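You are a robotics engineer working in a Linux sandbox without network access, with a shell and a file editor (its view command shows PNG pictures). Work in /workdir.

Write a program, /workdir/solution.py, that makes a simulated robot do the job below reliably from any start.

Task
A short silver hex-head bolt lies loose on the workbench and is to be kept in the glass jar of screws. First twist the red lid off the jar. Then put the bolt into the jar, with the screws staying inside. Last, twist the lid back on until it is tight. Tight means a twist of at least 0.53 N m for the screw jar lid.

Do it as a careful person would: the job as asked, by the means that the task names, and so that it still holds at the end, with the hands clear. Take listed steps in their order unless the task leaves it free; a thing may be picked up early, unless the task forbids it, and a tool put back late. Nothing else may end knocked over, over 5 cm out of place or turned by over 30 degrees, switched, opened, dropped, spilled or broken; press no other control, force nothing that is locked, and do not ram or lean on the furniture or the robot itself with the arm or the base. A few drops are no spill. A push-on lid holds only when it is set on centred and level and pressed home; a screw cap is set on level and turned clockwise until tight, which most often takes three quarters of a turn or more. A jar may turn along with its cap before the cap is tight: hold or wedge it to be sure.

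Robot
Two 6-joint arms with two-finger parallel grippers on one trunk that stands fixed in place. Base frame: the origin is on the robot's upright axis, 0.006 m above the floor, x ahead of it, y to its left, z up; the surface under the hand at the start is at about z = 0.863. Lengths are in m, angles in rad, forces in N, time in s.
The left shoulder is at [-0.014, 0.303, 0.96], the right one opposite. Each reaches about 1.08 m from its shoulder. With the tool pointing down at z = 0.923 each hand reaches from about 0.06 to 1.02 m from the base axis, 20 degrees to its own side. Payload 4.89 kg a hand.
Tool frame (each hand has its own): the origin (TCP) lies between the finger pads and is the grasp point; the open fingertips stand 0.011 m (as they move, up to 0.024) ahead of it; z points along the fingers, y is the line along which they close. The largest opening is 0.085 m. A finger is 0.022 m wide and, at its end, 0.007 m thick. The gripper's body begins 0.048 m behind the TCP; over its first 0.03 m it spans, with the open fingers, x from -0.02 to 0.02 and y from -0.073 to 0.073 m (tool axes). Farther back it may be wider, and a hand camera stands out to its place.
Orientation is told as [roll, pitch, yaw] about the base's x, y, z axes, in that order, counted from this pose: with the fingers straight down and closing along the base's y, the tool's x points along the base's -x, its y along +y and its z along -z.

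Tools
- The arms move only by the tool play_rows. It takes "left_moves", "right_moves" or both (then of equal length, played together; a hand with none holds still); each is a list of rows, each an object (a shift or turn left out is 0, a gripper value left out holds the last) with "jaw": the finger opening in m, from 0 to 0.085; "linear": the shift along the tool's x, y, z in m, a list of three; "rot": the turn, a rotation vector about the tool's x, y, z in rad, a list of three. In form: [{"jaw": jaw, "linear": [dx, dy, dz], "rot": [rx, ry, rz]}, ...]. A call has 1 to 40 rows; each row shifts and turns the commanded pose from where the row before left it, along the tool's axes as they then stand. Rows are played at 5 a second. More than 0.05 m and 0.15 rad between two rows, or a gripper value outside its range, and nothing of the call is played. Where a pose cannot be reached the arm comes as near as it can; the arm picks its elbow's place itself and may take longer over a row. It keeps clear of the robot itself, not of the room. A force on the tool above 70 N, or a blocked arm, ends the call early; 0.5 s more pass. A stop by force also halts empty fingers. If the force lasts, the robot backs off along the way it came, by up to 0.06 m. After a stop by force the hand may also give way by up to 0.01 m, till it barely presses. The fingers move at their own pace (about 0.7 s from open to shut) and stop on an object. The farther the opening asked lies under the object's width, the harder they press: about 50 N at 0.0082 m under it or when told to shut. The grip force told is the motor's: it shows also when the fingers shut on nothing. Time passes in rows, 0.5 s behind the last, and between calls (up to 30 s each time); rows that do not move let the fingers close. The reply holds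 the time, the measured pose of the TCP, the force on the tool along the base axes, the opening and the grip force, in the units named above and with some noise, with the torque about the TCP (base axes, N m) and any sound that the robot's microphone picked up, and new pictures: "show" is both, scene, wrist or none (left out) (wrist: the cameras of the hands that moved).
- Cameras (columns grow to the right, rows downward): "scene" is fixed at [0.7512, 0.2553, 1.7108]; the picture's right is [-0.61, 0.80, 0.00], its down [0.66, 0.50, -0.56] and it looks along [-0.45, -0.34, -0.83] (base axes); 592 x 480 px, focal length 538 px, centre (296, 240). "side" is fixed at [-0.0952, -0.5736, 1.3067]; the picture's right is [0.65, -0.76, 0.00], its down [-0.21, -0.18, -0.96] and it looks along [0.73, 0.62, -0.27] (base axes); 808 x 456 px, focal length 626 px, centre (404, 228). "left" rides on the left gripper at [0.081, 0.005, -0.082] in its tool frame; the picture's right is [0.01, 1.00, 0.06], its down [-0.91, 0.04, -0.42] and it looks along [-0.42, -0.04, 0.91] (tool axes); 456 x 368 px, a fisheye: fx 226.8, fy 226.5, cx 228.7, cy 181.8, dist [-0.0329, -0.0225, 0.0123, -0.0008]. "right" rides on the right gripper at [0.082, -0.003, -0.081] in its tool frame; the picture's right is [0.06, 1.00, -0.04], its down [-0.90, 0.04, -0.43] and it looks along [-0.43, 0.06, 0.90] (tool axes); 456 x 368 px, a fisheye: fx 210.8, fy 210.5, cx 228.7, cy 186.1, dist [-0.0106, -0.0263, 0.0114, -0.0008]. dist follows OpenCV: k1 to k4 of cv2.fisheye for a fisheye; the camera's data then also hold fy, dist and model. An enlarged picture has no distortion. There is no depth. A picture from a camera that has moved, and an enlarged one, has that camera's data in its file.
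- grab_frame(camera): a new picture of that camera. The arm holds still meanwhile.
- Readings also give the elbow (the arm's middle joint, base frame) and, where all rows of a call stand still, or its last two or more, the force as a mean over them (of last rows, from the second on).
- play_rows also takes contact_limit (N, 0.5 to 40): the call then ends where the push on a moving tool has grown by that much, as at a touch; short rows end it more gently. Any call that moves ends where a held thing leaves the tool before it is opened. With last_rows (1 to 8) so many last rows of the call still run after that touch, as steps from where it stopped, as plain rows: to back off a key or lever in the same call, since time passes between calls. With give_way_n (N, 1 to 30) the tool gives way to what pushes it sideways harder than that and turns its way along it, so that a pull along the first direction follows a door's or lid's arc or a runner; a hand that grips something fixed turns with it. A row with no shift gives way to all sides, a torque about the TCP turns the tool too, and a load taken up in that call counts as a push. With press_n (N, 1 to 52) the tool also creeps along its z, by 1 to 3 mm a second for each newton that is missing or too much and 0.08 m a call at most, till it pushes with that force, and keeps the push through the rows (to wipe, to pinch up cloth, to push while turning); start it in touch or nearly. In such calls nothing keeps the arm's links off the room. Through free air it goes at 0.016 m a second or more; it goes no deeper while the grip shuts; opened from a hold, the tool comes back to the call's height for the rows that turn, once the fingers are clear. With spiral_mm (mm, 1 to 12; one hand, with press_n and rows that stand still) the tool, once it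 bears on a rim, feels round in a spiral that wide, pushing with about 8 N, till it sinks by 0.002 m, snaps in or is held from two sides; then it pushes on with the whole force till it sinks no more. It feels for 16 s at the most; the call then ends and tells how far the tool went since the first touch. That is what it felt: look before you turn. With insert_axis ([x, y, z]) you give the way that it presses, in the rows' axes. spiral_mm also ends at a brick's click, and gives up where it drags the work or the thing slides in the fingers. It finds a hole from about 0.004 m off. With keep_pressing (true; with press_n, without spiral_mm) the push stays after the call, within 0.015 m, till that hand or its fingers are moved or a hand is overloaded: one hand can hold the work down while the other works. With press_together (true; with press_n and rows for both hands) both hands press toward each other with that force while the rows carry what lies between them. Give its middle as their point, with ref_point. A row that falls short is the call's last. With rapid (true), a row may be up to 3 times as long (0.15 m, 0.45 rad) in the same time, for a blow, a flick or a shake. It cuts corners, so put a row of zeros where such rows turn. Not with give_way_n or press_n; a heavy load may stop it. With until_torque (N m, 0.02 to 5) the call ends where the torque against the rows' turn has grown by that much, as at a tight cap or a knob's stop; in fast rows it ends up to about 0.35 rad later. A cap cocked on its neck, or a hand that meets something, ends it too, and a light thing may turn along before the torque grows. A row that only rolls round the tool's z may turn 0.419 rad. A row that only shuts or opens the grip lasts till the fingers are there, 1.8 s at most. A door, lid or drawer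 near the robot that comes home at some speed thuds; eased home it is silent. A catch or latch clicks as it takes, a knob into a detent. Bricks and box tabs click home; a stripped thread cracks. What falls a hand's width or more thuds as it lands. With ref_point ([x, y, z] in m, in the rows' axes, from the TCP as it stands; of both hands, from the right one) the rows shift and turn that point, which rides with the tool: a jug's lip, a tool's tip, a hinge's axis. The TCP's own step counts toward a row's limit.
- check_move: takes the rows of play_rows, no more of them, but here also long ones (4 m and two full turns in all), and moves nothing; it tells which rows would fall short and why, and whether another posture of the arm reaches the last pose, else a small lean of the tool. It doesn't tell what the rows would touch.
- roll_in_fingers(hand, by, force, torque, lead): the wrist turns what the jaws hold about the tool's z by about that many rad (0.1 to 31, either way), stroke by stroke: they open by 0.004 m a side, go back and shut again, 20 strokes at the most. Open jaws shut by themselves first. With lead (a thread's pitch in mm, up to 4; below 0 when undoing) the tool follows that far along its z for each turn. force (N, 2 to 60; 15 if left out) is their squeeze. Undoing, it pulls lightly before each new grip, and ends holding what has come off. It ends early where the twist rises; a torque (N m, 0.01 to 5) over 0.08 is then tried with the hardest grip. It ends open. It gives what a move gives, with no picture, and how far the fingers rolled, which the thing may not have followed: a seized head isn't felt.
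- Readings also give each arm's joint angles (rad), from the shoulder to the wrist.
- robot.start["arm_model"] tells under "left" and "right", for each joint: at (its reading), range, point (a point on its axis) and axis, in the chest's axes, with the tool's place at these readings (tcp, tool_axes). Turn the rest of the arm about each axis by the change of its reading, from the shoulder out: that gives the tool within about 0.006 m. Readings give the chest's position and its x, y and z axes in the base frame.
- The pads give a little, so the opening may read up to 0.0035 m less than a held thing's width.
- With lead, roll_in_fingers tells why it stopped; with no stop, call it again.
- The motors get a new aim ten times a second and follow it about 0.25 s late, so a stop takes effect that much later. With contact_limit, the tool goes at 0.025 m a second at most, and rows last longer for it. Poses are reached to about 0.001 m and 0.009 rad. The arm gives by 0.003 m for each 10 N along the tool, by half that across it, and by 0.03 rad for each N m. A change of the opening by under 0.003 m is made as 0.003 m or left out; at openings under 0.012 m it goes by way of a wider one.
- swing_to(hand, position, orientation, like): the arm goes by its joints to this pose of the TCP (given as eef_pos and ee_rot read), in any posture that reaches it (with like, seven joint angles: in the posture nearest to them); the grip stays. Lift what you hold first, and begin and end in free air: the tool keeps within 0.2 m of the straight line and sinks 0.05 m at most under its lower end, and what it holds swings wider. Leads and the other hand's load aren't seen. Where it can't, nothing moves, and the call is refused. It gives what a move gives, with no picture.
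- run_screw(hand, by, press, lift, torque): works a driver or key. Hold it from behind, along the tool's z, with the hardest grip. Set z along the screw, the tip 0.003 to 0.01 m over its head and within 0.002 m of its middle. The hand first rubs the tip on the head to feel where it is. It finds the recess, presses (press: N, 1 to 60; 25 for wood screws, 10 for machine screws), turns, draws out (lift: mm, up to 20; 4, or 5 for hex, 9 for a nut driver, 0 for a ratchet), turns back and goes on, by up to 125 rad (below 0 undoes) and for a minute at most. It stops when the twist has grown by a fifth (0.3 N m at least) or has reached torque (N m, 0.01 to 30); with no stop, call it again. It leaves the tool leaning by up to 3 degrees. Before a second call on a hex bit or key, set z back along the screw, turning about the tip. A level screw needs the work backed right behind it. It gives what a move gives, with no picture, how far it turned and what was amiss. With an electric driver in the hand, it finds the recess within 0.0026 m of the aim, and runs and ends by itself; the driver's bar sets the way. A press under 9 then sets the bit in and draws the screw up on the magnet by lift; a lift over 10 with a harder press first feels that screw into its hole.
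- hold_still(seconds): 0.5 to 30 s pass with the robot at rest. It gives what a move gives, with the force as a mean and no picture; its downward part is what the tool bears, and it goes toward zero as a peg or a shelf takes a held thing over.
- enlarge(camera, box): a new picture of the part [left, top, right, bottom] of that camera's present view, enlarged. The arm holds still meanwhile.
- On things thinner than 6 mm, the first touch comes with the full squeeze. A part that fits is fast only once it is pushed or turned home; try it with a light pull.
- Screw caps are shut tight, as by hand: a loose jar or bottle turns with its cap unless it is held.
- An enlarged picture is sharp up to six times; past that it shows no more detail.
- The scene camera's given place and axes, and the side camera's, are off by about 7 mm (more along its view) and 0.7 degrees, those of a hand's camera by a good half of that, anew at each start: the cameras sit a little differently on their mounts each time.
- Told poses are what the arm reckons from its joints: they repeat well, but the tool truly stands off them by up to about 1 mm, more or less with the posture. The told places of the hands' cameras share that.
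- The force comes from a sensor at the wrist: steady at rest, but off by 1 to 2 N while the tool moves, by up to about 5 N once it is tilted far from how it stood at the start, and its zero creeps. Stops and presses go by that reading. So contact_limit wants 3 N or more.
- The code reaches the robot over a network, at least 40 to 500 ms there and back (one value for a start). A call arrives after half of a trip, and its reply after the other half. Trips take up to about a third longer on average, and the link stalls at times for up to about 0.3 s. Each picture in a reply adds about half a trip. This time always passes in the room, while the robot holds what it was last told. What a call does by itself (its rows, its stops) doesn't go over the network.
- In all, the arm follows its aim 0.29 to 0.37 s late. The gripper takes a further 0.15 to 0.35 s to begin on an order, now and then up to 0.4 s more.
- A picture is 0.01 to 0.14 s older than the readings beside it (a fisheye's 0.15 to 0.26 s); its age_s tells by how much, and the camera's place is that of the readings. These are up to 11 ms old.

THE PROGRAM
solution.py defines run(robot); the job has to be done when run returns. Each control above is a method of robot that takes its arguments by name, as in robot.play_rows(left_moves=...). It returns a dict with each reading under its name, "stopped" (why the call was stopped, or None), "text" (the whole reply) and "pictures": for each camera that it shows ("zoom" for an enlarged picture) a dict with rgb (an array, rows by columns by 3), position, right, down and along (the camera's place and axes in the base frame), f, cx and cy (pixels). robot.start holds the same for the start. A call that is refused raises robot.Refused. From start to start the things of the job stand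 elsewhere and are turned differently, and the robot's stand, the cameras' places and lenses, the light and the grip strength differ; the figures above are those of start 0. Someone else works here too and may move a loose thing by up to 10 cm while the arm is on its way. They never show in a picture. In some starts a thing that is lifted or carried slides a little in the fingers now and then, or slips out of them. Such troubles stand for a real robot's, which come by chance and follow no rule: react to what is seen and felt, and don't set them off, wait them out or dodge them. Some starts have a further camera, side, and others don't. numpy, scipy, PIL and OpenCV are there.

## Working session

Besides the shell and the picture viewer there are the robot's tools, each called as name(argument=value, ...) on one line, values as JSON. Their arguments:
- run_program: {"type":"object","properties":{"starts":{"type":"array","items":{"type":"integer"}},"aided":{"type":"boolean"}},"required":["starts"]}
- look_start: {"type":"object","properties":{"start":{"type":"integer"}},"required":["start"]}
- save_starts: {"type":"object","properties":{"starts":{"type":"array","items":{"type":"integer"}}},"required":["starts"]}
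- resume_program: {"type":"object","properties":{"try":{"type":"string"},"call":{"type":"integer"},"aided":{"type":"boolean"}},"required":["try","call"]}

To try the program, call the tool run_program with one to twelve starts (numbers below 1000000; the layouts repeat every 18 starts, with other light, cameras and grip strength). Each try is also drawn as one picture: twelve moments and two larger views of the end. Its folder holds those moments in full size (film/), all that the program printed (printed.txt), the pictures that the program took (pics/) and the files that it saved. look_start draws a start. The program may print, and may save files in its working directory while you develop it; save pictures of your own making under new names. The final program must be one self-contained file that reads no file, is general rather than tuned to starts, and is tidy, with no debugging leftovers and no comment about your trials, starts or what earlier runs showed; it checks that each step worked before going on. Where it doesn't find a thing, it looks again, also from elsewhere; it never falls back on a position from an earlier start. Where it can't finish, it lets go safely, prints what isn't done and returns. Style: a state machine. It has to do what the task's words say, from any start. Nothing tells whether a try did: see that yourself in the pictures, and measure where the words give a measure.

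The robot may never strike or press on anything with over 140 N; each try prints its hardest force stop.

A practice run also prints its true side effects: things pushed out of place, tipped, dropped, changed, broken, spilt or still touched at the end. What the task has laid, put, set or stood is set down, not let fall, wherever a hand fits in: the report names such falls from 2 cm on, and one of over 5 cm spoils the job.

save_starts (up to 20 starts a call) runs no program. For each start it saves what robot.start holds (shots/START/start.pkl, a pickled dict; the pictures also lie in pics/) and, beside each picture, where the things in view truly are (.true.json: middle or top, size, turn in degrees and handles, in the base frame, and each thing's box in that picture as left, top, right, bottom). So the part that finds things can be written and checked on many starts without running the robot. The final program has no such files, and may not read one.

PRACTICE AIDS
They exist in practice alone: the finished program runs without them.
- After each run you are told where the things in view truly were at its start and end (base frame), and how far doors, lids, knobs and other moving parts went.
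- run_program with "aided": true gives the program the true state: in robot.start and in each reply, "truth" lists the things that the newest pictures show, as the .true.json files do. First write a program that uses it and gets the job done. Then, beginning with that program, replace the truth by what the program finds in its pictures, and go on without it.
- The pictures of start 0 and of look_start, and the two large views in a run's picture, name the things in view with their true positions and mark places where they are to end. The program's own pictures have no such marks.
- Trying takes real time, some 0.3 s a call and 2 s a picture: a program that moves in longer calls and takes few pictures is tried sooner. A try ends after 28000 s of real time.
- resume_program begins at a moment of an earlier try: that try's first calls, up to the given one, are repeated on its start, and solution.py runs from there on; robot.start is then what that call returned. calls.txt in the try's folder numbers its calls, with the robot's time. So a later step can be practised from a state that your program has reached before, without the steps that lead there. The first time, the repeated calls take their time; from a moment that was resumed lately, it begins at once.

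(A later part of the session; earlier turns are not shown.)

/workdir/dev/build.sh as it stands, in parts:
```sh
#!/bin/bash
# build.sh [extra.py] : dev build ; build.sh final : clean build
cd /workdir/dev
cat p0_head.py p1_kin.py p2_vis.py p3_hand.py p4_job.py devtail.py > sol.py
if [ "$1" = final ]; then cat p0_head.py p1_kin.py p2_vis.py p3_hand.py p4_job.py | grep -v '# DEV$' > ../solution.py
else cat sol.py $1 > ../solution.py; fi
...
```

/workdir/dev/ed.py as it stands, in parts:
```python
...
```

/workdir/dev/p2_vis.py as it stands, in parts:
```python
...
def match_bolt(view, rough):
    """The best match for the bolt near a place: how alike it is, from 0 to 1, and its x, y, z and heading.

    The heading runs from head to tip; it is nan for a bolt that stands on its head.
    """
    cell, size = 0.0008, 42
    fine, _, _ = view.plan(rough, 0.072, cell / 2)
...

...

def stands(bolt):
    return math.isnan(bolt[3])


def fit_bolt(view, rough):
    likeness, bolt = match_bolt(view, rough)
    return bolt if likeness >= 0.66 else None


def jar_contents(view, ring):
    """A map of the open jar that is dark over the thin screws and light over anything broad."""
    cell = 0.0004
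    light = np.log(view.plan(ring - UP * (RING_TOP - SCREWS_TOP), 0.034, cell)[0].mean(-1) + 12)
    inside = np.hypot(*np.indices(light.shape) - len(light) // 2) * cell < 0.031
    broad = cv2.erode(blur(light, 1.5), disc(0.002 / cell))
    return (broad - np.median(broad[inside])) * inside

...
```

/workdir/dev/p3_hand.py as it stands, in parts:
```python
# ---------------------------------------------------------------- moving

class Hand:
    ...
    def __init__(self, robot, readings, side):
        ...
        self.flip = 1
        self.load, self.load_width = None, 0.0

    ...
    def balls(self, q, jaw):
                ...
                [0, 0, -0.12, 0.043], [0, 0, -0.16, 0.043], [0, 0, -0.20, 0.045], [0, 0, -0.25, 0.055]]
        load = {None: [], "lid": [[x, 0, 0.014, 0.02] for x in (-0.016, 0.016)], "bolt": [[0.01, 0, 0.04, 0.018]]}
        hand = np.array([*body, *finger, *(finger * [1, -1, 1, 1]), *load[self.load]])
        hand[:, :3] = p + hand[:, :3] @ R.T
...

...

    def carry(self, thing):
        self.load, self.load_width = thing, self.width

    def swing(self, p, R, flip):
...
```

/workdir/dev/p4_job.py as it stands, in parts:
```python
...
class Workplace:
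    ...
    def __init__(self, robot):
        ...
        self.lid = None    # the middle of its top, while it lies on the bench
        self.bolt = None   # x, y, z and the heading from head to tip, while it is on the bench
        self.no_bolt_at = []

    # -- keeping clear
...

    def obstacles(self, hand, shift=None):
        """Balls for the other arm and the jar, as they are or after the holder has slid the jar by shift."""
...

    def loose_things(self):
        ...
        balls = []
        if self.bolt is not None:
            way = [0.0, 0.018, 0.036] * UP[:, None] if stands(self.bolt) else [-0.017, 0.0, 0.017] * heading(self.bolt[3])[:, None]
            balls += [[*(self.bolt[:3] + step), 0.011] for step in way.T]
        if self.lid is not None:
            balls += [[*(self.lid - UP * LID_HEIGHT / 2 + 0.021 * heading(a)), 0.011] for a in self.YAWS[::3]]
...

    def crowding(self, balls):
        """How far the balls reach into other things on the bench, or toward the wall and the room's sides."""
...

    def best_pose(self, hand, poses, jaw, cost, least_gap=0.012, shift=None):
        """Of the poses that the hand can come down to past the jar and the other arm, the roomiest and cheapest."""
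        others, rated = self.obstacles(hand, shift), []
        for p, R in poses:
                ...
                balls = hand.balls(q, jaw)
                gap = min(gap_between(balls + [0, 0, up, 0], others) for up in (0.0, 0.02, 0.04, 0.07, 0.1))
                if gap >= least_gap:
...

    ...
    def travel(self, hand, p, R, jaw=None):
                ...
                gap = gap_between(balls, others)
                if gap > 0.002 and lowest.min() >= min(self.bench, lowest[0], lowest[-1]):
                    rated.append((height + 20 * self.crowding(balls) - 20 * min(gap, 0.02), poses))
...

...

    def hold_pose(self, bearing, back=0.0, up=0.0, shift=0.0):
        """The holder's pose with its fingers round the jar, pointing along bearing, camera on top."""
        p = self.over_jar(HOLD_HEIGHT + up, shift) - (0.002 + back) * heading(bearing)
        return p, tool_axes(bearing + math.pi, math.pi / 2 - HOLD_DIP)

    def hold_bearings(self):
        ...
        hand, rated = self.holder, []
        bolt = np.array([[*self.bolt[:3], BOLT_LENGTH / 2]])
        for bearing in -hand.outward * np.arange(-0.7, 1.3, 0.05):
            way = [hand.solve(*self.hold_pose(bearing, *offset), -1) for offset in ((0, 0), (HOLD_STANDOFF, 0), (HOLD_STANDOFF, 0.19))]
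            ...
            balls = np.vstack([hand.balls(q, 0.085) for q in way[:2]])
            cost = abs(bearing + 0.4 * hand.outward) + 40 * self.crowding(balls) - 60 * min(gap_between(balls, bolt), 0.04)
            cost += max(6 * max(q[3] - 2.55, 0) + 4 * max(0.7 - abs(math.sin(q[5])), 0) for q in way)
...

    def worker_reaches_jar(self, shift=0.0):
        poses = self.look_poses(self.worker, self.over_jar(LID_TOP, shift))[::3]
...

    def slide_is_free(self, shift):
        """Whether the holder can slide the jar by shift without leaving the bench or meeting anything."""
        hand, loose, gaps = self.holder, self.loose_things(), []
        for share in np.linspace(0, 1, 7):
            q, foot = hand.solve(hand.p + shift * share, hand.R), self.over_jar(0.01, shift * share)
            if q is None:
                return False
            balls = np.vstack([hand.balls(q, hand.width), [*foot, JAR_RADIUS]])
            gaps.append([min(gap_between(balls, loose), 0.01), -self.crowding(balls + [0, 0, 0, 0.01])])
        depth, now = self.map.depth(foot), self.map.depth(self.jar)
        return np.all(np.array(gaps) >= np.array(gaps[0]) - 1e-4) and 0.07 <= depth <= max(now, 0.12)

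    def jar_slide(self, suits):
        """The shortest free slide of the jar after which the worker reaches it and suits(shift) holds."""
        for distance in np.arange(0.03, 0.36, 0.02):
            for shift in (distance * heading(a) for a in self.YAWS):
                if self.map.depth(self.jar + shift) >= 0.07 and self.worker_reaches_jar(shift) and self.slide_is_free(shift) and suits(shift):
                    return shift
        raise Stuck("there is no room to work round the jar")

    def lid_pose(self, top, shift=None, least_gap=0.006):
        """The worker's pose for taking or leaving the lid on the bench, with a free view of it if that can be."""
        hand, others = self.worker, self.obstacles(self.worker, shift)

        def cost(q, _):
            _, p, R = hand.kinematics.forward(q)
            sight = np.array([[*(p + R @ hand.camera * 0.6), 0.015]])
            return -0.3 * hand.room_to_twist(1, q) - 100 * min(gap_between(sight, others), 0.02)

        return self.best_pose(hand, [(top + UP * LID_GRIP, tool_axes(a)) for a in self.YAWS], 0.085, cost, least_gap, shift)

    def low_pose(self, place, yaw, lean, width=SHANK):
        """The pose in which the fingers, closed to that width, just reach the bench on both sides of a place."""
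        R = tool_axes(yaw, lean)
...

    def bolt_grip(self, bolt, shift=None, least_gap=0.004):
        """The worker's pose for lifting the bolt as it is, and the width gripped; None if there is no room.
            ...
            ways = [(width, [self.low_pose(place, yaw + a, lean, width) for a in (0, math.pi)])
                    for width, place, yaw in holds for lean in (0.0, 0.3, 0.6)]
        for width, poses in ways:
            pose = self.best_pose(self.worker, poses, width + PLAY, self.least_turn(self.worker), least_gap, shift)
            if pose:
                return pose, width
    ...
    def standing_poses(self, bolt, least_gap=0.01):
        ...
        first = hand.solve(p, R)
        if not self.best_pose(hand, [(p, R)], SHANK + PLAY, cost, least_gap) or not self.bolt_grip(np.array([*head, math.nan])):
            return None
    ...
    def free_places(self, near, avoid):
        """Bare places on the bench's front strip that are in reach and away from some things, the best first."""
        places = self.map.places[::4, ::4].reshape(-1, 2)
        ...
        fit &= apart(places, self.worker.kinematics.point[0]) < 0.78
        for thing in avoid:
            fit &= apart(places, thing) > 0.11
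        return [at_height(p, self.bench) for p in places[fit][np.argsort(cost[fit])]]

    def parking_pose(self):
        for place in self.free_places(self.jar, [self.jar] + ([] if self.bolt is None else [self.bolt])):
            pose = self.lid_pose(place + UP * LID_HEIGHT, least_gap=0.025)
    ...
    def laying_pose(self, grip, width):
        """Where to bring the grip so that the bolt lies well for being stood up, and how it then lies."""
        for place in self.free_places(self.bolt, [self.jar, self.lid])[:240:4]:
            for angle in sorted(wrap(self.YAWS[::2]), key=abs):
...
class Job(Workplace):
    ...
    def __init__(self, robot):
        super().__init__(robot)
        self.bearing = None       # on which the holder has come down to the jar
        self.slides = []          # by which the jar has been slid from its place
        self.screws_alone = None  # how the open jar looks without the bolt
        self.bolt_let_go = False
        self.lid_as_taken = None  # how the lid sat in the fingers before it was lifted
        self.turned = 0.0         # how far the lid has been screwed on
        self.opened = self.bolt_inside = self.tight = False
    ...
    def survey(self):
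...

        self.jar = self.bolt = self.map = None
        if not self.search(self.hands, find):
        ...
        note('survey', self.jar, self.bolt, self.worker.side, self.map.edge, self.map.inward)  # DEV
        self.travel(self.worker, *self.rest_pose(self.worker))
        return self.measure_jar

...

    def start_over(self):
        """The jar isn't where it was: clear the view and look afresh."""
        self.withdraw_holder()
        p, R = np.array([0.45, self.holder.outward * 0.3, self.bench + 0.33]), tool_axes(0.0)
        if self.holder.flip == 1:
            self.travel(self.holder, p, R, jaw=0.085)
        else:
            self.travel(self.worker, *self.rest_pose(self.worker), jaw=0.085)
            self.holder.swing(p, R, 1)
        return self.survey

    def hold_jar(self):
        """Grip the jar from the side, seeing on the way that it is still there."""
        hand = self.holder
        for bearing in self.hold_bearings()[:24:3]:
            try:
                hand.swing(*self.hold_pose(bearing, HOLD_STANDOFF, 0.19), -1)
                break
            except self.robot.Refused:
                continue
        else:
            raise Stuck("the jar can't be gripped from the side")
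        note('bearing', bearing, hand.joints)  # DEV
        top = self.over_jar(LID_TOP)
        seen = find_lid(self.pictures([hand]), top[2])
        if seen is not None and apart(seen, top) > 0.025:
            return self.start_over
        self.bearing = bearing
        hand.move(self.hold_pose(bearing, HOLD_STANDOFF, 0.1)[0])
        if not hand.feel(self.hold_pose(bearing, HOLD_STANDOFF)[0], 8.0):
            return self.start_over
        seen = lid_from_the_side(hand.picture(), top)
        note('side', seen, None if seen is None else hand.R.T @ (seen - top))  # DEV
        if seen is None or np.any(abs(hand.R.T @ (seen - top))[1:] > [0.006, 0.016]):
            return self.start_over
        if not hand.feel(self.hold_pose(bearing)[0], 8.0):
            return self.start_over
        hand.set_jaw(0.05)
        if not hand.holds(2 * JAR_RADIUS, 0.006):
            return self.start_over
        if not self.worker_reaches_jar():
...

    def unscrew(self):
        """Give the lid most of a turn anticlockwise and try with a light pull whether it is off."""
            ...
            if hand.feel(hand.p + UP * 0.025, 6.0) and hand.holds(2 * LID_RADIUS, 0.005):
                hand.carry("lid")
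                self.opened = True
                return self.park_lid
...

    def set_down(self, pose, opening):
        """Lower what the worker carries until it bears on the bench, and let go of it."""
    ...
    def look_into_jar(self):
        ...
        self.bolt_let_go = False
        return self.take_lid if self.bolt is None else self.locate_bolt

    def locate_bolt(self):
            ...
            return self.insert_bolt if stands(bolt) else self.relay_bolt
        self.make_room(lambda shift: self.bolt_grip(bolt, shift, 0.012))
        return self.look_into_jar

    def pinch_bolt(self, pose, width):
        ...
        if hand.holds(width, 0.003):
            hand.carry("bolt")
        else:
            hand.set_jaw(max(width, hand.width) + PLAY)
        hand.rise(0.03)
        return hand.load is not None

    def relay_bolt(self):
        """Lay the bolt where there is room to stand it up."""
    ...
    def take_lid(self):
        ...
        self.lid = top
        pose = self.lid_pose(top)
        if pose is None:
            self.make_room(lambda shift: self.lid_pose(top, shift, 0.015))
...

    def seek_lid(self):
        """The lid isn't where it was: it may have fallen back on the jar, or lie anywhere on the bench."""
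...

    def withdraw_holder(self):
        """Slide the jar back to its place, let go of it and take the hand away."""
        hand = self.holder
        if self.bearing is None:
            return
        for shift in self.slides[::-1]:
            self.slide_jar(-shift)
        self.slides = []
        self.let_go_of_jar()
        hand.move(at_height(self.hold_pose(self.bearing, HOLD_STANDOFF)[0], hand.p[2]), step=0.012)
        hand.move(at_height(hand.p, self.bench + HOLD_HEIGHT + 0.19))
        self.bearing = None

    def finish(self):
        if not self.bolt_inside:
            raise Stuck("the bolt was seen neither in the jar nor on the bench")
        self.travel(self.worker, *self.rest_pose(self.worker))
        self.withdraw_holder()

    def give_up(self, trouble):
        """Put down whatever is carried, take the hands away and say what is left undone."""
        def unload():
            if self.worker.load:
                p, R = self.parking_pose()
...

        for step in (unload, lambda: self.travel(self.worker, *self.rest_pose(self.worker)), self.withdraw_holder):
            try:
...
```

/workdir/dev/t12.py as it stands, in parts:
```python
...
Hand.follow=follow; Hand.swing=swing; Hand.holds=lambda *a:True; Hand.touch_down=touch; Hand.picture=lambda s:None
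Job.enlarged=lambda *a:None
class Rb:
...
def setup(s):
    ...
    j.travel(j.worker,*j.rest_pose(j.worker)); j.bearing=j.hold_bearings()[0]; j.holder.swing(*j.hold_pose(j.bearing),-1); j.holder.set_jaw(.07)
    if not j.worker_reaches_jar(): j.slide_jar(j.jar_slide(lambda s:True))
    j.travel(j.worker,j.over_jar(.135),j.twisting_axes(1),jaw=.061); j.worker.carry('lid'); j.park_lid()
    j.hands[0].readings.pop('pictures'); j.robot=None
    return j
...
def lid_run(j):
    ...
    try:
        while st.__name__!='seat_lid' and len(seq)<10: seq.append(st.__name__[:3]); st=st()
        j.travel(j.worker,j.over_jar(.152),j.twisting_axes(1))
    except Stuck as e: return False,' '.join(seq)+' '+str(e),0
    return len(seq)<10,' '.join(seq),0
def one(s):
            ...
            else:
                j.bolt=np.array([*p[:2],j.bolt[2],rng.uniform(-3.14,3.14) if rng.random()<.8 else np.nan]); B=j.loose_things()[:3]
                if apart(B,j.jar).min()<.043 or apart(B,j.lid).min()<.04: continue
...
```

```bash
cd /workdir/dev && python3 - <<'E'
from ed import F
f=F('p0_head.py')
f.rep('''# ---------------------------------------------------------------- moving''','''def stands(bolt):
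    """A bolt is given as x, y, z and the heading from head to tip, which is nan if it stands on its head."""
    return math.isnan(bolt[3])


def bolt_balls(bolt):
    steps = np.outer([0.0, 0.018, 0.036], UP) if stands(bolt) else np.outer([-0.018, 0.0, 0.018], heading(bolt[3]))
    return np.c_[bolt[:3] + steps, [0.009, 0.006, 0.006]]


def lid_balls(top):
    radius = LID_HEIGHT / 2
    return np.array([[*(top - UP * radius + (LID_RADIUS - radius) * heading(a)), radius] for a in np.arange(12) * math.pi / 6])


# ---------------------------------------------------------------- moving''')
f.save()

f=F('p2_vis.py')
f.rep('''def stands(bolt):
    return math.isnan(bolt[3])


''','')
f.rep('''    """The best match for the bolt near a place: how alike it is, from 0 to 1, and its x, y, z and heading.

    The heading runs from head to tip; it is nan for a bolt that stands on its head.
    """
''','''    """The best match for the bolt near a place, lying or standing: how alike it is, up to about 1, and the bolt."""
''')
f.save()

f=F('p3_hand.py')
f.rep("self.load, self.load_width = None, 0.0","self.load, self.load_width, self.load_balls = None, 0.0, []")
f.rep('''        load = {None: [], "lid": [[x, 0, 0.014, 0.02] for x in (-0.016, 0.016)], "bolt": [[0.01, 0, 0.04, 0.018]]}
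''','')
f.rep("*load[self.load]])","*(self.load_balls if self.load else [])])")
f.rep('''    def carry(self, thing):
        self.load, self.load_width = thing, self.width
''','''    def carry(self, thing, balls):
        self.load, self.load_width = thing, self.width
        self.load_balls = np.c_[(balls[:, :3] - self.p) @ self.R, balls[:, 3]]
''')
f.save()

f=F('p4_job.py')
f.rep('''        self.bolt = None   # x, y, z and the heading from head to tip, while it is on the bench
        self.no_bolt_at = []
''','''        self.bolt = None   # while it is on the bench
        self.no_bolt_at = []
        self.bearing = None  # along which the holder points at the jar
''')
f.span('    def obstacles(self','    def crowding','''    def obstacles(self, hand):
        """Balls for the other arm and the jar."""
        other = self.holder if hand is self.worker else self.worker
        balls = list(other.balls(other.joints, other.width))
        if self.jar is not None:
            balls += [[*self.over_jar(z), JAR_RADIUS + 0.002] for z in (0.015, 0.04, 0.06)]
            balls += [[*self.over_jar(0.09, 0.02 * heading(a)), 0.015] for a in self.YAWS[::4]]
        return np.array(balls)

    def under_holder(self, balls):
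        over = self.holder.balls(self.holder.joints, self.holder.width)
        over = over[over[:, 2] < self.bench + 0.2]
        return len(over) > 0 and gap_between(balls * [1, 1, 0, 1], over * [1, 1, 0, 1]) < 0.004

''')
f.rep("def best_pose(self, hand, poses, jaw, cost, least_gap=0.012, shift=None):","def best_pose(self, hand, poses, jaw, cost, least_gap=0.012):")
f.rep("others, rated = self.obstacles(hand, shift), []","others, rated = self.obstacles(hand), []")
f.rep("for up in (0.0, 0.02, 0.04, 0.07, 0.1))","for up in np.linspace(0, 0.13, 11))")
f.rep("if gap > 0.002 and lowest.min()","if gap > 0 and lowest.min()")
f.span('    def hold_pose(self','    def worker_reaches_jar','''    def hold_pose(self, bearing, back=0.0, up=0.0):
        """The holder's pose with its fingers round the jar, pointing along bearing, camera on top."""
        p = self.over_jar(HOLD_HEIGHT + up) - (0.002 + back) * heading(bearing)
        return p, tool_axes(bearing + math.pi, math.pi / 2 - HOLD_DIP)

    def hold_bearings(self):
        """Bearings on which the holder can come at the jar, the best first."""
        hand, rated = self.holder, []
        usual = -0.4 * hand.outward if self.bearing is None else self.bearing
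        for bearing in -hand.outward * np.arange(-0.7, 1.3, 0.05):
            way = [hand.solve(*self.hold_pose(bearing, *offset), -1) for offset in ((0, 0), (HOLD_STANDOFF, 0), (HOLD_STANDOFF, 0.19))]
            if any(q is None for q in way):
                continue
            balls = np.vstack([hand.balls(q, 0.085) for q in way[:2]])
            loose = lid_balls(self.lid) if self.bolt is None else bolt_balls(self.bolt)
            cost = abs(bearing - usual) + 40 * self.crowding(balls) - 60 * min(gap_between(balls, loose), 0.055)
            cost += max(6 * max(q[3] - 2.55, 0) + 4 * max(0.7 - abs(math.sin(q[5])), 0) for q in way)
            rated.append((cost, bearing))
        return [bearing for _, bearing in sorted(rated)]

''')
f.span('    def slide_is_free(self','    def low_pose','''    def slide_is_free(self, shift):
        """Whether the holder can slide the jar by shift without meeting anything."""
        hand, gaps = self.holder, []
        for share in np.linspace(0, 1, 7):
            q = hand.solve(hand.p + shift * share, hand.R)
            if q is None:
                return False
            balls = np.vstack([hand.balls(q, hand.width), [*self.over_jar(0.01, shift * share), JAR_RADIUS]])
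            gaps.append([min(gap_between(balls, bolt_balls(self.bolt)), 0.03), -self.crowding(balls + [0, 0, 0, 0.01])])
        return np.all(np.array(gaps) >= np.array(gaps[0]) - 1e-4)

    def slide_into_reach(self):
        """The shortest free slide along the bench's front strip after which the worker reaches the jar."""
        deepest = max(self.map.depth(self.jar), 0.12)
        for distance in np.arange(0.03, 0.36, 0.02):
            for shift in (distance * heading(a) for a in self.YAWS):
                if 0.07 <= self.map.depth(self.jar + shift) <= deepest and self.worker_reaches_jar(shift) and self.slide_is_free(shift):
                    return shift
        raise Stuck("the jar can't be brought into the reach of both hands")

    def lid_pose(self, top, lean=0.0, least_gap=0.004):
        """The worker's pose for taking or leaving the lid on the bench, with a free view of it if that can be."""
        hand, others = self.worker, self.obstacles(self.worker)

        def cost(q, _):
            _, p, R = hand.kinematics.forward(q)
            sight = np.array([[*(p + R @ hand.camera * 0.6), 0.015]])
            return -0.3 * hand.room_to_twist(1, q) - 100 * min(gap_between(sight, others), 0.02)

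        poses = [(top + UP * (LID_GRIP + FINGER_HALF_WIDTH * lean), tool_axes(a, lean)) for a in self.YAWS]
        return None if self.under_holder(lid_balls(top)) else self.best_pose(hand, poses, LID_OPEN, cost, least_gap)

''')
f.rep("def bolt_grip(self, bolt, shift=None, least_gap=0.004):","def bolt_grip(self, bolt, least_gap=0.003):")
f.rep("self.least_turn(self.worker), least_gap, shift)\n            if pose:","self.least_turn(self.worker), least_gap)\n            if pose and not self.under_holder(bolt_balls(bolt)):")
f.rep("for lean in (0.0, 0.3, 0.6)]","for lean in (0.0, 0.3, 0.6, 0.8)]")
f.rep("not self.bolt_grip(np.array([*head, math.nan])):","not self.bolt_grip(np.array([*head, math.nan]), 0.01):")
f.rep('''        for thing in avoid:
            fit &= apart(places, thing) > 0.11
''','''        for thing in [self.jar, self.jar - 0.1 * heading(self.bearing)] + [thing for thing in avoid if thing is not None]:
            fit &= apart(places, thing) > 0.11
''')
f.rep("that are in reach and away from some things, the best first.","in reach, away from the jar, the holder and other things; the best first.")
f.rep("self.free_places(self.jar, [self.jar] + ([] if self.bolt is None else [self.bolt])):","self.free_places(self.jar, [self.bolt]):")
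f.rep("self.free_places(self.bolt, [self.jar, self.lid])","self.free_places(self.bolt, [self.lid])")
f.rep('''        self.bearing = None       # on which the holder has come down to the jar
''','''        self.holder_at_jar = False
''')
f.rep('''        self.lid_as_taken = None  # how the lid sat in the fingers before it was lifted
''','''        self.lid_as_taken = None  # how the lid sat in the fingers before it was lifted: as known, and as seen
''')
f.rep("self.jar = self.bolt = self.map = None","self.jar = self.bolt = self.map = self.bearing = None")
f.span('    def start_over(self):','    def unscrew(self):','''    def start_over(self):
        """The jar isn't where it was: clear the view and look afresh."""
        self.rest_holder()
        return self.look_into_jar if self.opened else self.survey

    def rest_holder(self):
        p, R = np.array([0.45, self.holder.outward * 0.3, self.bench + 0.33]), tool_axes(0.0)
        if self.holder.flip != 1:
            self.travel(self.worker, *self.rest_pose(self.worker), jaw=0.085)
            self.withdraw_holder()
            self.holder.swing(p, R, 1)
        self.travel(self.holder, *(self.rest_pose(self.holder) if self.opened else (p, R)), jaw=0.085)

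    def make_room(self, thing):
        """Take the holder away for a while, so that the worker can get at something beside or under it."""
        if not self.holder_at_jar:
            raise Stuck(f"the {thing} lies where the fingers can't get at it")
        self.rest_holder()

    def hold_jar(self):
        """Grip the jar from the side; while it is shut, its lid shows on the way whether it is still there."""
        hand, top = self.holder, self.over_jar(LID_TOP)
        self.travel(self.worker, *self.rest_pose(self.worker))
        for bearing in self.hold_bearings()[:24:3]:
            try:
                hand.swing(*self.hold_pose(bearing, HOLD_STANDOFF, 0.19), -1)
                break
            except self.robot.Refused:
                continue
        else:
            raise Stuck("the jar can't be gripped from the side")
        note('bearing', bearing, hand.joints)  # DEV
        if not self.opened:
            seen = find_lid(self.pictures([hand]), top[2])
            if seen is not None and apart(seen, top) > 0.025:
                return self.start_over
        self.bearing, self.holder_at_jar = bearing, True
        hand.move(self.hold_pose(bearing, HOLD_STANDOFF, 0.1)[0])
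        if not hand.feel(self.hold_pose(bearing, HOLD_STANDOFF)[0], 8.0):
            return self.start_over
        if not self.opened:
            seen = lid_from_the_side(hand.picture(), top)
            note('side', seen, None if seen is None else hand.R.T @ (seen - top))  # DEV
            if seen is None or np.any(abs(hand.R.T @ (seen - top))[1:] > [0.006, 0.016]):
                return self.start_over
        if not hand.feel(self.hold_pose(bearing)[0], 8.0):
            return self.start_over
        hand.set_jaw(0.05)
        if not hand.holds(2 * JAR_RADIUS, 0.006):
            return self.start_over
        if self.opened:
            return self.look_into_jar
        if not self.worker_reaches_jar():
            self.slide_jar(self.slide_into_reach())
        return self.unscrew

    def slide_jar(self, shift):
        hand, before = self.holder, self.holder.p
        note('slide', shift)  # DEV
        for lift in (0.0, 0.002, 0.004):
            arrived = hand.move(before + shift, step=0.005, contact_limit=15.0)
            if arrived:
                break
            hand.move(at_height(hand.p, before[2] + lift))
        moved = (hand.p - before) * [1, 1, 0]
        self.jar, self.slid = self.jar + moved, self.slid + moved
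        if not arrived or not hand.holds(2 * JAR_RADIUS, 0.006):
            raise Stuck("the jar couldn't be slid along the bench")

''')
f.rep('''        for lift in (0.0, 0.002, 0.004):
            arrived = hand.move(before + shift, step=0.005, contact_limit=15.0)
            if arrived:
                break
            hand.move(at_height(hand.p, before[2] + lift))
''','''        arrived = any(hand.move(before + shift, step=0.005, contact_limit=15.0) for _ in range(2))
''')
f.rep("        self.slides = []          # by which the jar has been slid from its place","        self.slid = np.zeros(3)   # how far the jar has been slid from its place")
f.rep('''                hand.carry("lid")
                self.opened = True''','''                hand.carry("lid", lid_balls(hand.p - UP * LID_GRIP))
                self.opened = True''')
f.rep('''        return self.take_lid if self.bolt is None else self.locate_bolt
''','''        if self.bolt is not None:
            return self.locate_bolt
        return self.take_lid if self.holder_at_jar else self.hold_jar
''')
f.rep('''        self.make_room(lambda shift: self.bolt_grip(bolt, shift, 0.012))
        return self.look_into_jar
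''','''        self.make_room("bolt")
        return self.look_into_jar
''')
f.rep('''            hand.carry("bolt")
        else:
            hand.set_jaw(max(width, hand.width) + PLAY)
        hand.rise(0.03)
        return hand.load is not None
''','''            self.lift("bolt", bolt_balls(self.bolt))
            return True
        hand.set_jaw(max(width, hand.width) + PLAY)
        hand.rise(0.03)
        return False
''')
f.rep('''    def set_down(self, pose, opening):''','''    def lift(self, thing, balls):
        """Lift what the worker has gripped off the bench, and a little away from the jar."""
        hand = self.worker
        hand.carry(thing, balls)
        hand.move(hand.p + UP * 0.025 + 0.006 * unit((hand.p - self.jar) * [1, 1, 0]), step=0.01)

    def set_down(self, pose, opening):''')
f.span('''        pose = self.lid_pose(top)
        if pose is None:''','    def seek_lid','''        lean = 0.0 if self.holder_at_jar or self.lid_pose(top) else 0.2
        pose = self.lid_pose(top, lean)
        if pose is None:
            self.make_room("lid")
            return self.take_lid
        self.travel(hand, pose[0] + UP * 0.04, pose[1], jaw=LID_OPEN)
        if not self.grip_lid(pose[0] - UP * LID_GRIP):
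            return self.take_lid
        self.lid, self.lid_as_taken = None, self.lid_in_hand()
        self.lift("lid", lid_balls(top))
        return self.seat_lid if self.holder_at_jar else self.park_lid

''')
f.rep(": as known, and as seen","")
f.span('    def withdraw_holder(self):','    def give_up(self','''    def withdraw_holder(self):
        hand = self.holder
        if self.holder_at_jar:
            self.let_go_of_jar()
            hand.move(at_height(self.hold_pose(self.bearing, HOLD_STANDOFF)[0], hand.p[2]), step=0.012)
            hand.move(at_height(hand.p, self.bench + HOLD_HEIGHT + 0.19))
            self.holder_at_jar = False

    def put_jar_back(self):
        if self.holder_at_jar and self.slid.any():
            self.slide_jar(-self.slid)

    def rest_worker(self):
        self.travel(self.worker, *self.rest_pose(self.worker))

    def finish(self):
        if not self.bolt_inside:
            raise Stuck("the bolt was seen neither in the jar nor on the bench")
        self.rest_worker()
        self.put_jar_back()
        self.withdraw_holder()

''')
f.rep("(unload, lambda: self.travel(self.worker, *self.rest_pose(self.worker)), self.withdraw_holder)","(unload, self.rest_worker, self.put_jar_back, self.withdraw_holder)")
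f.t=f.t.replace("        self.travel(self.worker, *self.rest_pose(self.worker))\n        return self.measure_jar","        self.rest_worker()\n        return self.measure_jar").replace("        self.travel(self.worker, *self.rest_pose(self.worker))\n        for bearing","        self.rest_worker()\n        for bearing")
f.save()
f=F('t12.py')
f.rep("j.jar_slide(lambda s:True)","j.slide_into_reach()")
f.rep("j.worker.carry('lid');","j.worker.carry('lid',lid_balls(j.worker.p-UP*LID_GRIP)); j.opened=j.holder_at_jar=True;")
f.rep("j.loose_things()[:3]","bolt_balls(j.bolt)")
f.rep("j.robot=None","j.robot=Rb()")
f.rep("Job.enlarged=","sol.lid_from_the_side=lambda *a:None; Job.enlarged=")
f.rep("len(seq)<10: seq","len(seq)<14: seq"); f.rep("return len(seq)<10","return len(seq)<14")
f.save()
E
./build.sh; time timeout 570 python3 t12.py 5
```

```text
1467 ../solution.py
true: [(0, 'relstains'), (1, 'stains'), (2, 'stains'), (3, 'relstains'), (4, 'stains'), (5, 'relstains'), (6, 'relstains'), (7, 'relstains'), (8, 'relstains'), (9, 'relstains'), (10, 'stains'), (11, 'relstains'), (12, 'relstains'), (13, 'stains'), (14, 'relstains'), (15, 'relstains'), (16, 'stains'), (17, 'relstains')]
true 18 / 18 cpu 0.4 {'rel sta ins': 12, 'sta ins': 6}
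near 62 / 90 cpu 2.0 {'loo ins': 8, 'loo rel sta ins': 8, 'rel sta ins': 32, 'ins': 13, 'loo sta ins': 1}
    loo loc there is no room to work round the jar [(0, (-0.067, -0.018)), (0, (-0.069, -0.011)), (1, (-0.041, 0.069)), (1, (-0.048, 0.005)), (5, (-0.003, -0.07)), (5, (-0.045, -0.091)), (8, (0.015, 0.053)), (8, (0.017, 0.053)), (9, (-0.043, 0.023)), (12, (0.034, 0.056))]
    loo loc loo loc rel the left hand has no clear way [(7, (-0.112, -0.045)), (12, (-0.008, -0.052)), (17, (-0.01, -0.043)), (17, (-0.067, -0.052))]
    loo loc the left hand has no clear way [(9, (-0.071, -0.1)), (9, (-0.013, -0.069))]
    loo loc ins the left hand has no clear way [(13, (0.013, -0.085))]
    loo loc rel the left hand has no clear way [(0, (-0.039, -0.091)), (4, (-0.079, -0.097)), (5, (0.033, 0.062)), (11, (0.061, -0.004)), (11, (0.052, -0.033)), (16, (-0.052, -0.115))]
moved 89 / 90 cpu 0.9 {'rel sta ins': 37, 'ins': 20, 'sta ins': 31, 'loo rel sta ins': 1}
    loo loc there is no room to work round the jar [(8, (0.007, 0.069))]
lid 78 / 90 cpu 0 {'loo tak': 78}
    loo tak loo tak the left hand has no clear way [(6, (-0.052, 0.069))]
    loo tak the left hand has no clear way [(0, (0.001, 0.085)), (1, (0.029, 0.081)), (1, (0.009, 0.084)), (3, (0.006, 0.088)), (4, (0.01, 0.084)), (8, (0.011, -0.077)), (12, (-0.002, 0.08)), (14, (-0.0, 0.083))]
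    loo tak there is no room to work round the jar [(5, (-0.05, -0.074)), (10, (-0.054, -0.049)), (12, (-0.028, 0.072))]Traceback (most recent call last):
  File "<stdin>", line 3, in <module>
  File "/workdir/dev/ed.py", line 4, in rep
    assert s.t.count(a)==1,(s.t.count(a),a); s.t=s.t.replace(a,b)
           ^^^^^^^^^^^^^^^
AssertionError: (0, '# ---------------------------------------------------------------- moving')

real	2m5.815s
user	3m51.854s
sys	0m0.433s
```

```bash
cd /tmp/bash_jobs.$UID/ 2>/dev/null && ls -t | head -3 && ls $(ls -t | sed -n 2p); grep -l "def rest_holder" -r /tmp 2>/dev/null | head; grep -n -- '-------' /workdir/dev/p*.py
```

```text
b4ff6782cd7e
b4ff6782cd7e
/workdir/dev/p0_head.py:49:# ---------------------------------------------------------------- geometry
/workdir/dev/p2_vis.py:1:# ---------------------------------------------------------------- seeing
/workdir/dev/p3_hand.py:1:# ---------------------------------------------------------------- moving
/workdir/dev/p4_job.py:1:# ---------------------------------------------------------------- the workplace
/workdir/dev/p4_job.py:337:# ---------------------------------------------------------------- the state machine
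```

```bash
cd /workdir/dev && cat > ed.py <<'E'
class F:
    def __init__(s,p): s.p=p; s.t=open(p).read()
    def ok(s,a):
        if s.t.count(a)!=1: print('EDIT FAILED',s.t.count(a),repr(a[:90]))
        return s.t.count(a)==1
    def rep(s,a,b):
        if s.ok(a): s.t=s.t.replace(a,b)
    def span(s,a,b,new):
        if s.ok(a): i=s.t.index(a); j=s.t.index(b,i+1); s.t=s.t[:i]+new+s.t[j:]
    def save(s): open(s.p,'w').write(s.t)
E
cat > edit.py <<'E'
from ed import F
f=F('p0_head.py')
f.t+='''def stands(bolt):
    """A bolt is given as x, y, z and the heading from head to tip, which is nan if it stands on its head."""
    return math.isnan(bolt[3])


def bolt_balls(bolt):
    steps = np.outer([0.0, 0.018, 0.036], UP) if stands(bolt) else np.outer([-0.018, 0.0, 0.018], heading(bolt[3]))
    return np.c_[bolt[:3] + steps, [0.009, 0.006, 0.006]]


def lid_balls(top):
    radius = LID_HEIGHT / 2
    return np.array([[*(top - UP * radius + (LID_RADIUS - radius) * heading(a)), radius] for a in np.arange(12) * math.pi / 6])


'''
f.save()

f=F('p2_vis.py')
f.rep('''def stands(bolt):
    return math.isnan(bolt[3])


''','')
f.span('''    """The best match for the bolt near a place: how alike''','    cell, size = 0.0008','''    """The best match for the bolt near a place, lying or standing: how alike it is, up to about 1, and the bolt."""
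''')
f.save()

f=F('p3_hand.py')
f.rep("self.load, self.load_width = None, 0.0","self.load, self.load_width, self.load_balls = None, 0.0, []")
f.span('        load = {None','        hand = np.array','')
f.rep("*load[self.load]])","*(self.load_balls if self.load else [])])")
f.rep('''    def carry(self, thing):
        self.load, self.load_width = thing, self.width
''','''    def carry(self, thing, balls):
        self.load, self.load_width = thing, self.width
        self.load_balls = np.c_[(balls[:, :3] - self.p) @ self.R, balls[:, 3]]
''')
f.save()

f=F('p4_job.py')
f.rep('''# x, y, z and the heading from head to tip, while it is on the bench
        self.no_bolt_at = []
''','''# while it is on the bench
        self.no_bolt_at = []
        self.bearing = None  # along which the holder points at the jar
''')
f.span('    def obstacles(self','    def crowding','''    def obstacles(self, hand):
        """Balls for the other arm and the jar."""
        other = self.holder if hand is self.worker else self.worker
        balls = list(other.balls(other.joints, other.width))
        if self.jar is not None:
            balls += [[*self.over_jar(z), JAR_RADIUS + 0.002] for z in (0.015, 0.04, 0.06)]
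            balls += [[*self.over_jar(0.09, 0.02 * heading(a)), 0.015] for a in self.YAWS[::4]]
        return np.array(balls)

    def under_holder(self, balls):
        over = self.holder.balls(self.holder.joints, self.holder.width)
        over = over[over[:, 2] < self.bench + 0.2]
        return len(over) > 0 and gap_between(balls * [1, 1, 0, 1], over * [1, 1, 0, 1]) < 0.004

''')
f.rep("least_gap=0.012, shift=None):","least_gap=0.012):")
f.rep("self.obstacles(hand, shift), []","self.obstacles(hand), []")
f.rep("for up in (0.0, 0.02, 0.04, 0.07, 0.1))","for up in np.linspace(0, 0.13, 11))")
f.rep("if gap > 0.002 and lowest.min()","if gap > 0 and lowest.min()")
f.rep("back=0.0, up=0.0, shift=0.0):","back=0.0, up=0.0):")
f.rep("self.over_jar(HOLD_HEIGHT + up, shift)","self.over_jar(HOLD_HEIGHT + up)")
f.rep('''        bolt = np.array([[*self.bolt[:3], BOLT_LENGTH / 2]])
''','''        loose = lid_balls(self.lid) if self.bolt is None else bolt_balls(self.bolt)
        usual = -0.4 * hand.outward if self.bearing is None else self.bearing
''')
f.rep("abs(bearing + 0.4 * hand.outward) + 40 * self.crowding(balls) - 60 * min(gap_between(balls, bolt), 0.04)","abs(bearing - usual) + 40 * self.crowding(balls) - 60 * min(gap_between(balls, loose), 0.055)")
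f.span('    def slide_is_free(self','    def low_pose','''    def slide_is_free(self, shift):
        """Whether the holder can slide the jar by shift without meeting anything."""
        hand, gaps = self.holder, []
        for share in np.linspace(0, 1, 7):
            q = hand.solve(hand.p + shift * share, hand.R)
            if q is None:
                return False
            balls = np.vstack([hand.balls(q, hand.width), [*self.over_jar(0.01, shift * share), JAR_RADIUS]])
            gaps.append([min(gap_between(balls, bolt_balls(self.bolt)), 0.03), -self.crowding(balls + [0, 0, 0, 0.01])])
        return np.all(np.array(gaps) >= np.array(gaps[0]) - 1e-4)

    def slide_into_reach(self):
        """The shortest free slide along the bench's front strip after which the worker reaches the jar."""
        deepest = max(self.map.depth(self.jar), 0.12)
        for distance in np.arange(0.03, 0.36, 0.02):
            for shift in (distance * heading(a) for a in self.YAWS):
                if 0.07 <= self.map.depth(self.jar + shift) <= deepest and self.worker_reaches_jar(shift) and self.slide_is_free(shift):
                    return shift
        raise Stuck("the jar can't be brought into the reach of both hands")

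    def lid_pose(self, top, lean=0.0, least_gap=0.004):
        """The worker's pose for taking or leaving the lid on the bench, with a free view of it if that can be."""
        hand, others = self.worker, self.obstacles(self.worker)

        def cost(q, _):
            _, p, R = hand.kinematics.forward(q)
            sight = np.array([[*(p + R @ hand.camera * 0.6), 0.015]])
            return -0.3 * hand.room_to_twist(1, q) - 100 * min(gap_between(sight, others), 0.02)

        poses = [(top + UP * (LID_GRIP + FINGER_HALF_WIDTH * lean), tool_axes(a, lean)) for a in self.YAWS]
        return None if self.under_holder(lid_balls(top)) else self.best_pose(hand, poses, LID_OPEN, cost, least_gap)

''')
f.rep("def bolt_grip(self, bolt, shift=None, least_gap=0.004):","def bolt_grip(self, bolt, least_gap=0.003):")
f.rep("least_gap, shift)\n            if pose:","least_gap)\n            if pose and not self.under_holder(bolt_balls(bolt)):")
f.rep("for lean in (0.0, 0.3, 0.6)]","for lean in (0.0, 0.3, 0.6, 0.8)]")
f.rep("not self.bolt_grip(np.array([*head, math.nan])):","not self.bolt_grip(np.array([*head, math.nan]), 0.01):")
f.rep("        for thing in avoid:\n","        for thing in [self.jar, self.jar - 0.1 * heading(self.bearing)] + ([] if avoid is None else [avoid]):\n")
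f.rep("that are in reach and away from some things, the best first.","in reach, away from the jar, the holder and one more thing; the best first.")
f.rep("self.free_places(self.jar, [self.jar] + ([] if self.bolt is None else [self.bolt])):","self.free_places(self.jar, self.bolt):")
f.rep("self.free_places(self.bolt, [self.jar, self.lid])","self.free_places(self.bolt, self.lid)")
f.rep("self.bearing = None       # on which the holder has come down to the jar","self.holder_at_jar = False")
f.rep("self.jar = self.bolt = self.map = None","self.jar = self.bolt = self.map = self.bearing = None")
f.rep("        self.travel(self.worker, *self.rest_pose(self.worker))\n        return self.measure_jar","        self.rest_worker()\n        return self.measure_jar")
f.span('    def start_over(self):','    def unscrew(self):','''    def start_over(self):
        """The jar isn't where it was: clear the view and look afresh."""
        self.rest_holder()
        return self.look_into_jar if self.opened else self.survey

    def rest_holder(self):
        p, R = np.array([0.45, self.holder.outward * 0.3, self.bench + 0.33]), tool_axes(0.0)
        if self.holder.flip != 1:
            self.rest_worker()
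            self.withdraw_holder()
            self.holder.swing(p, R, 1)
        self.travel(self.holder, *(self.rest_pose(self.holder) if self.opened else (p, R)), jaw=0.085)

    def make_room(self, thing):
        """Take the holder away for a while, so that the worker can get at something beside or under it."""
        if not self.holder_at_jar:
            raise Stuck(f"the {thing} lies where the fingers can't get at it")
        self.rest_holder()

    def hold_jar(self):
        """Grip the jar from the side; while it is shut, its lid shows on the way whether it is still there."""
        hand, top = self.holder, self.over_jar(LID_TOP)
        self.rest_worker()
        for bearing in self.hold_bearings()[:24:3]:
            try:
                hand.swing(*self.hold_pose(bearing, HOLD_STANDOFF, 0.19), -1)
                break
            except self.robot.Refused:
                continue
        else:
            raise Stuck("the jar can't be gripped from the side")
        note('bearing', bearing, hand.joints)  # DEV
        if not self.opened:
            seen = find_lid(self.pictures([hand]), top[2])
            if seen is not None and apart(seen, top) > 0.025:
                return self.start_over
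        self.bearing, self.holder_at_jar = bearing, True
        hand.move(self.hold_pose(bearing, HOLD_STANDOFF, 0.1)[0])
        if not hand.feel(self.hold_pose(bearing, HOLD_STANDOFF)[0], 8.0):
            return self.start_over
        if not self.opened:
            seen = lid_from_the_side(hand.picture(), top)
            note('side', seen, None if seen is None else hand.R.T @ (seen - top))  # DEV
            if seen is None or np.any(abs(hand.R.T @ (seen - top))[1:] > [0.006, 0.016]):
                return self.start_over
        if not hand.feel(self.hold_pose(bearing)[0], 8.0):
            return self.start_over
        hand.set_jaw(0.05)
        if not hand.holds(2 * JAR_RADIUS, 0.006):
            return self.start_over
        if self.opened:
            return self.look_into_jar
        if not self.worker_reaches_jar():
            self.slide_jar(self.slide_into_reach())
        return self.unscrew

    def slide_jar(self, shift):
        hand, before = self.holder, self.holder.p
        note('slide', shift)  # DEV
        arrived = any(hand.move(before + shift, step=0.005, contact_limit=15.0) for _ in range(2))
        moved = (hand.p - before) * [1, 1, 0]
        self.jar, self.slid = self.jar + moved, self.slid + moved
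        if not arrived or not hand.holds(2 * JAR_RADIUS, 0.006):
            raise Stuck("the jar couldn't be slid along the bench")

''')
f.rep("self.slides = []          # by which the","self.slid = np.zeros(3)   # how far the")
f.rep('''hand.carry("lid")
                self.opened = True''','''hand.carry("lid", lid_balls(hand.p - UP * LID_GRIP))
                self.opened = True''')
f.rep('''        return self.take_lid if self.bolt is None else self.locate_bolt
''','''        if self.bolt is not None:
            return self.locate_bolt
        return self.take_lid if self.holder_at_jar else self.hold_jar
''')
f.rep("self.make_room(lambda shift: self.bolt_grip(bolt, shift, 0.012))",'self.make_room("bolt")')
f.span('            hand.carry("bolt")','    def relay_bolt','''            self.lift("bolt", bolt_balls(self.bolt))
            return True
        hand.set_jaw(max(width, hand.width) + PLAY)
        hand.rise(0.03)
        return False

''')
f.rep('''    def set_down(self, pose, opening):''','''    def lift(self, thing, balls):
        """Lift what the worker has gripped off the bench, and a little away from the jar."""
        hand = self.worker
        hand.carry(thing, balls)
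        hand.move(hand.p + UP * 0.025 + 0.004 * unit((hand.p - self.jar) * [1, 1, 0]), step=0.01)

    def set_down(self, pose, opening):''')
f.span('''        pose = self.lid_pose(top)
        if pose is None:''','    def seek_lid','''        lean = 0.0 if self.holder_at_jar or self.lid_pose(top) else 0.2
        pose = self.lid_pose(top, lean)
        if pose is None:
            self.make_room("lid")
            return self.take_lid
        self.travel(hand, pose[0] + UP * 0.04, pose[1], jaw=LID_OPEN)
        if not self.grip_lid(pose[0] - UP * LID_GRIP):
            return self.take_lid
        self.lid, self.lid_as_taken = None, self.lid_in_hand()
        self.lift("lid", lid_balls(top))
        return self.seat_lid if self.holder_at_jar else self.park_lid

''')
f.span('    def withdraw_holder(self):','    def give_up(self','''    def withdraw_holder(self):
        hand = self.holder
        if self.holder_at_jar:
            self.let_go_of_jar()
            hand.move(at_height(self.hold_pose(self.bearing, HOLD_STANDOFF)[0], hand.p[2]), step=0.012)
            hand.move(at_height(hand.p, self.bench + HOLD_HEIGHT + 0.19))
            self.holder_at_jar = False

    def put_jar_back(self):
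        if self.holder_at_jar and self.slid.any():
            self.slide_jar(-self.slid)

    def rest_worker(self):
        self.travel(self.worker, *self.rest_pose(self.worker))

    def finish(self):
        if not self.bolt_inside:
            raise Stuck("the bolt was seen neither in the jar nor on the bench")
        self.rest_worker()
        self.put_jar_back()
        self.withdraw_holder()

''')
f.rep("(unload, lambda: self.travel(self.worker, *self.rest_pose(self.worker)), self.withdraw_holder)","(unload, self.rest_worker, self.put_jar_back, self.withdraw_holder)")
f.save()
f=F('t12.py')
f.rep("j.jar_slide(lambda s:True)","j.slide_into_reach()")
f.rep("j.worker.carry('lid');","j.worker.carry('lid',lid_balls(j.worker.p-UP*LID_GRIP)); j.opened=j.holder_at_jar=True;")
f.rep("j.loose_things()[:3]","bolt_balls(j.bolt)")
f.rep("j.robot=None","j.robot=Rb()")
f.rep("Job.enlarged=","sol.lid_from_the_side=lambda *a:None; Job.enlarged=")
f.rep("len(seq)<10: seq","len(seq)<14: seq"); f.rep("return len(seq)<10","return len(seq)<14")
f.save()
E
python3 edit.py && ./build.sh && time timeout 570 python3 t12.py 5
```

```text
1488 ../solution.py
true: [(0, 'relstains'), (1, 'stains'), (2, 'stains'), (3, 'relstains'), (4, 'stains'), (5, 'relstains'), (6, 'relstains'), (7, 'relstains'), (8, 'relstains'), (9, 'relstains'), (10, 'stains'), (11, 'relstains'), (12, 'relstains'), (13, 'stains'), (14, 'relstains'), (15, 'relstains'), (16, 'stains'), (17, 'relstains')]
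true 18 / 18 cpu 0.5 {'rel sta ins': 12, 'sta ins': 6}
near 81 / 90 cpu 1.3 {'loo ins loo hol': 9, 'loo rel sta ins loo hol': 23, 'rel sta ins': 34, 'ins': 13, 'loo sta ins loo hol': 2}
    loo loc loo loc the bolt lies where the fingers can't get at it [(1, (-0.048, 0.005)), (1, (0.057, -0.066)), (9, (-0.043, 0.023)), (12, (0.045, -0.019)), (15, (0.017, 0.058))]
    loo loc ins the left hand has no clear way [(13, (0.013, -0.085))]
    loo loc rel the left hand has no clear way [(16, (-0.052, -0.115))]
    loo loc the left hand has no clear way [(9, (-0.071, -0.1)), (9, (-0.013, -0.069))]
moved 90 / 90 cpu 1.2 {'rel sta ins': 36, 'ins': 22, 'sta ins': 30, 'loo rel sta ins loo hol': 2}
lid 90 / 90 cpu 0 {'loo tak tak par loo hol loo tak': 8, 'loo tak': 82}
real	2m18.954s
user	4m17.269s
sys	0m0.381s
```

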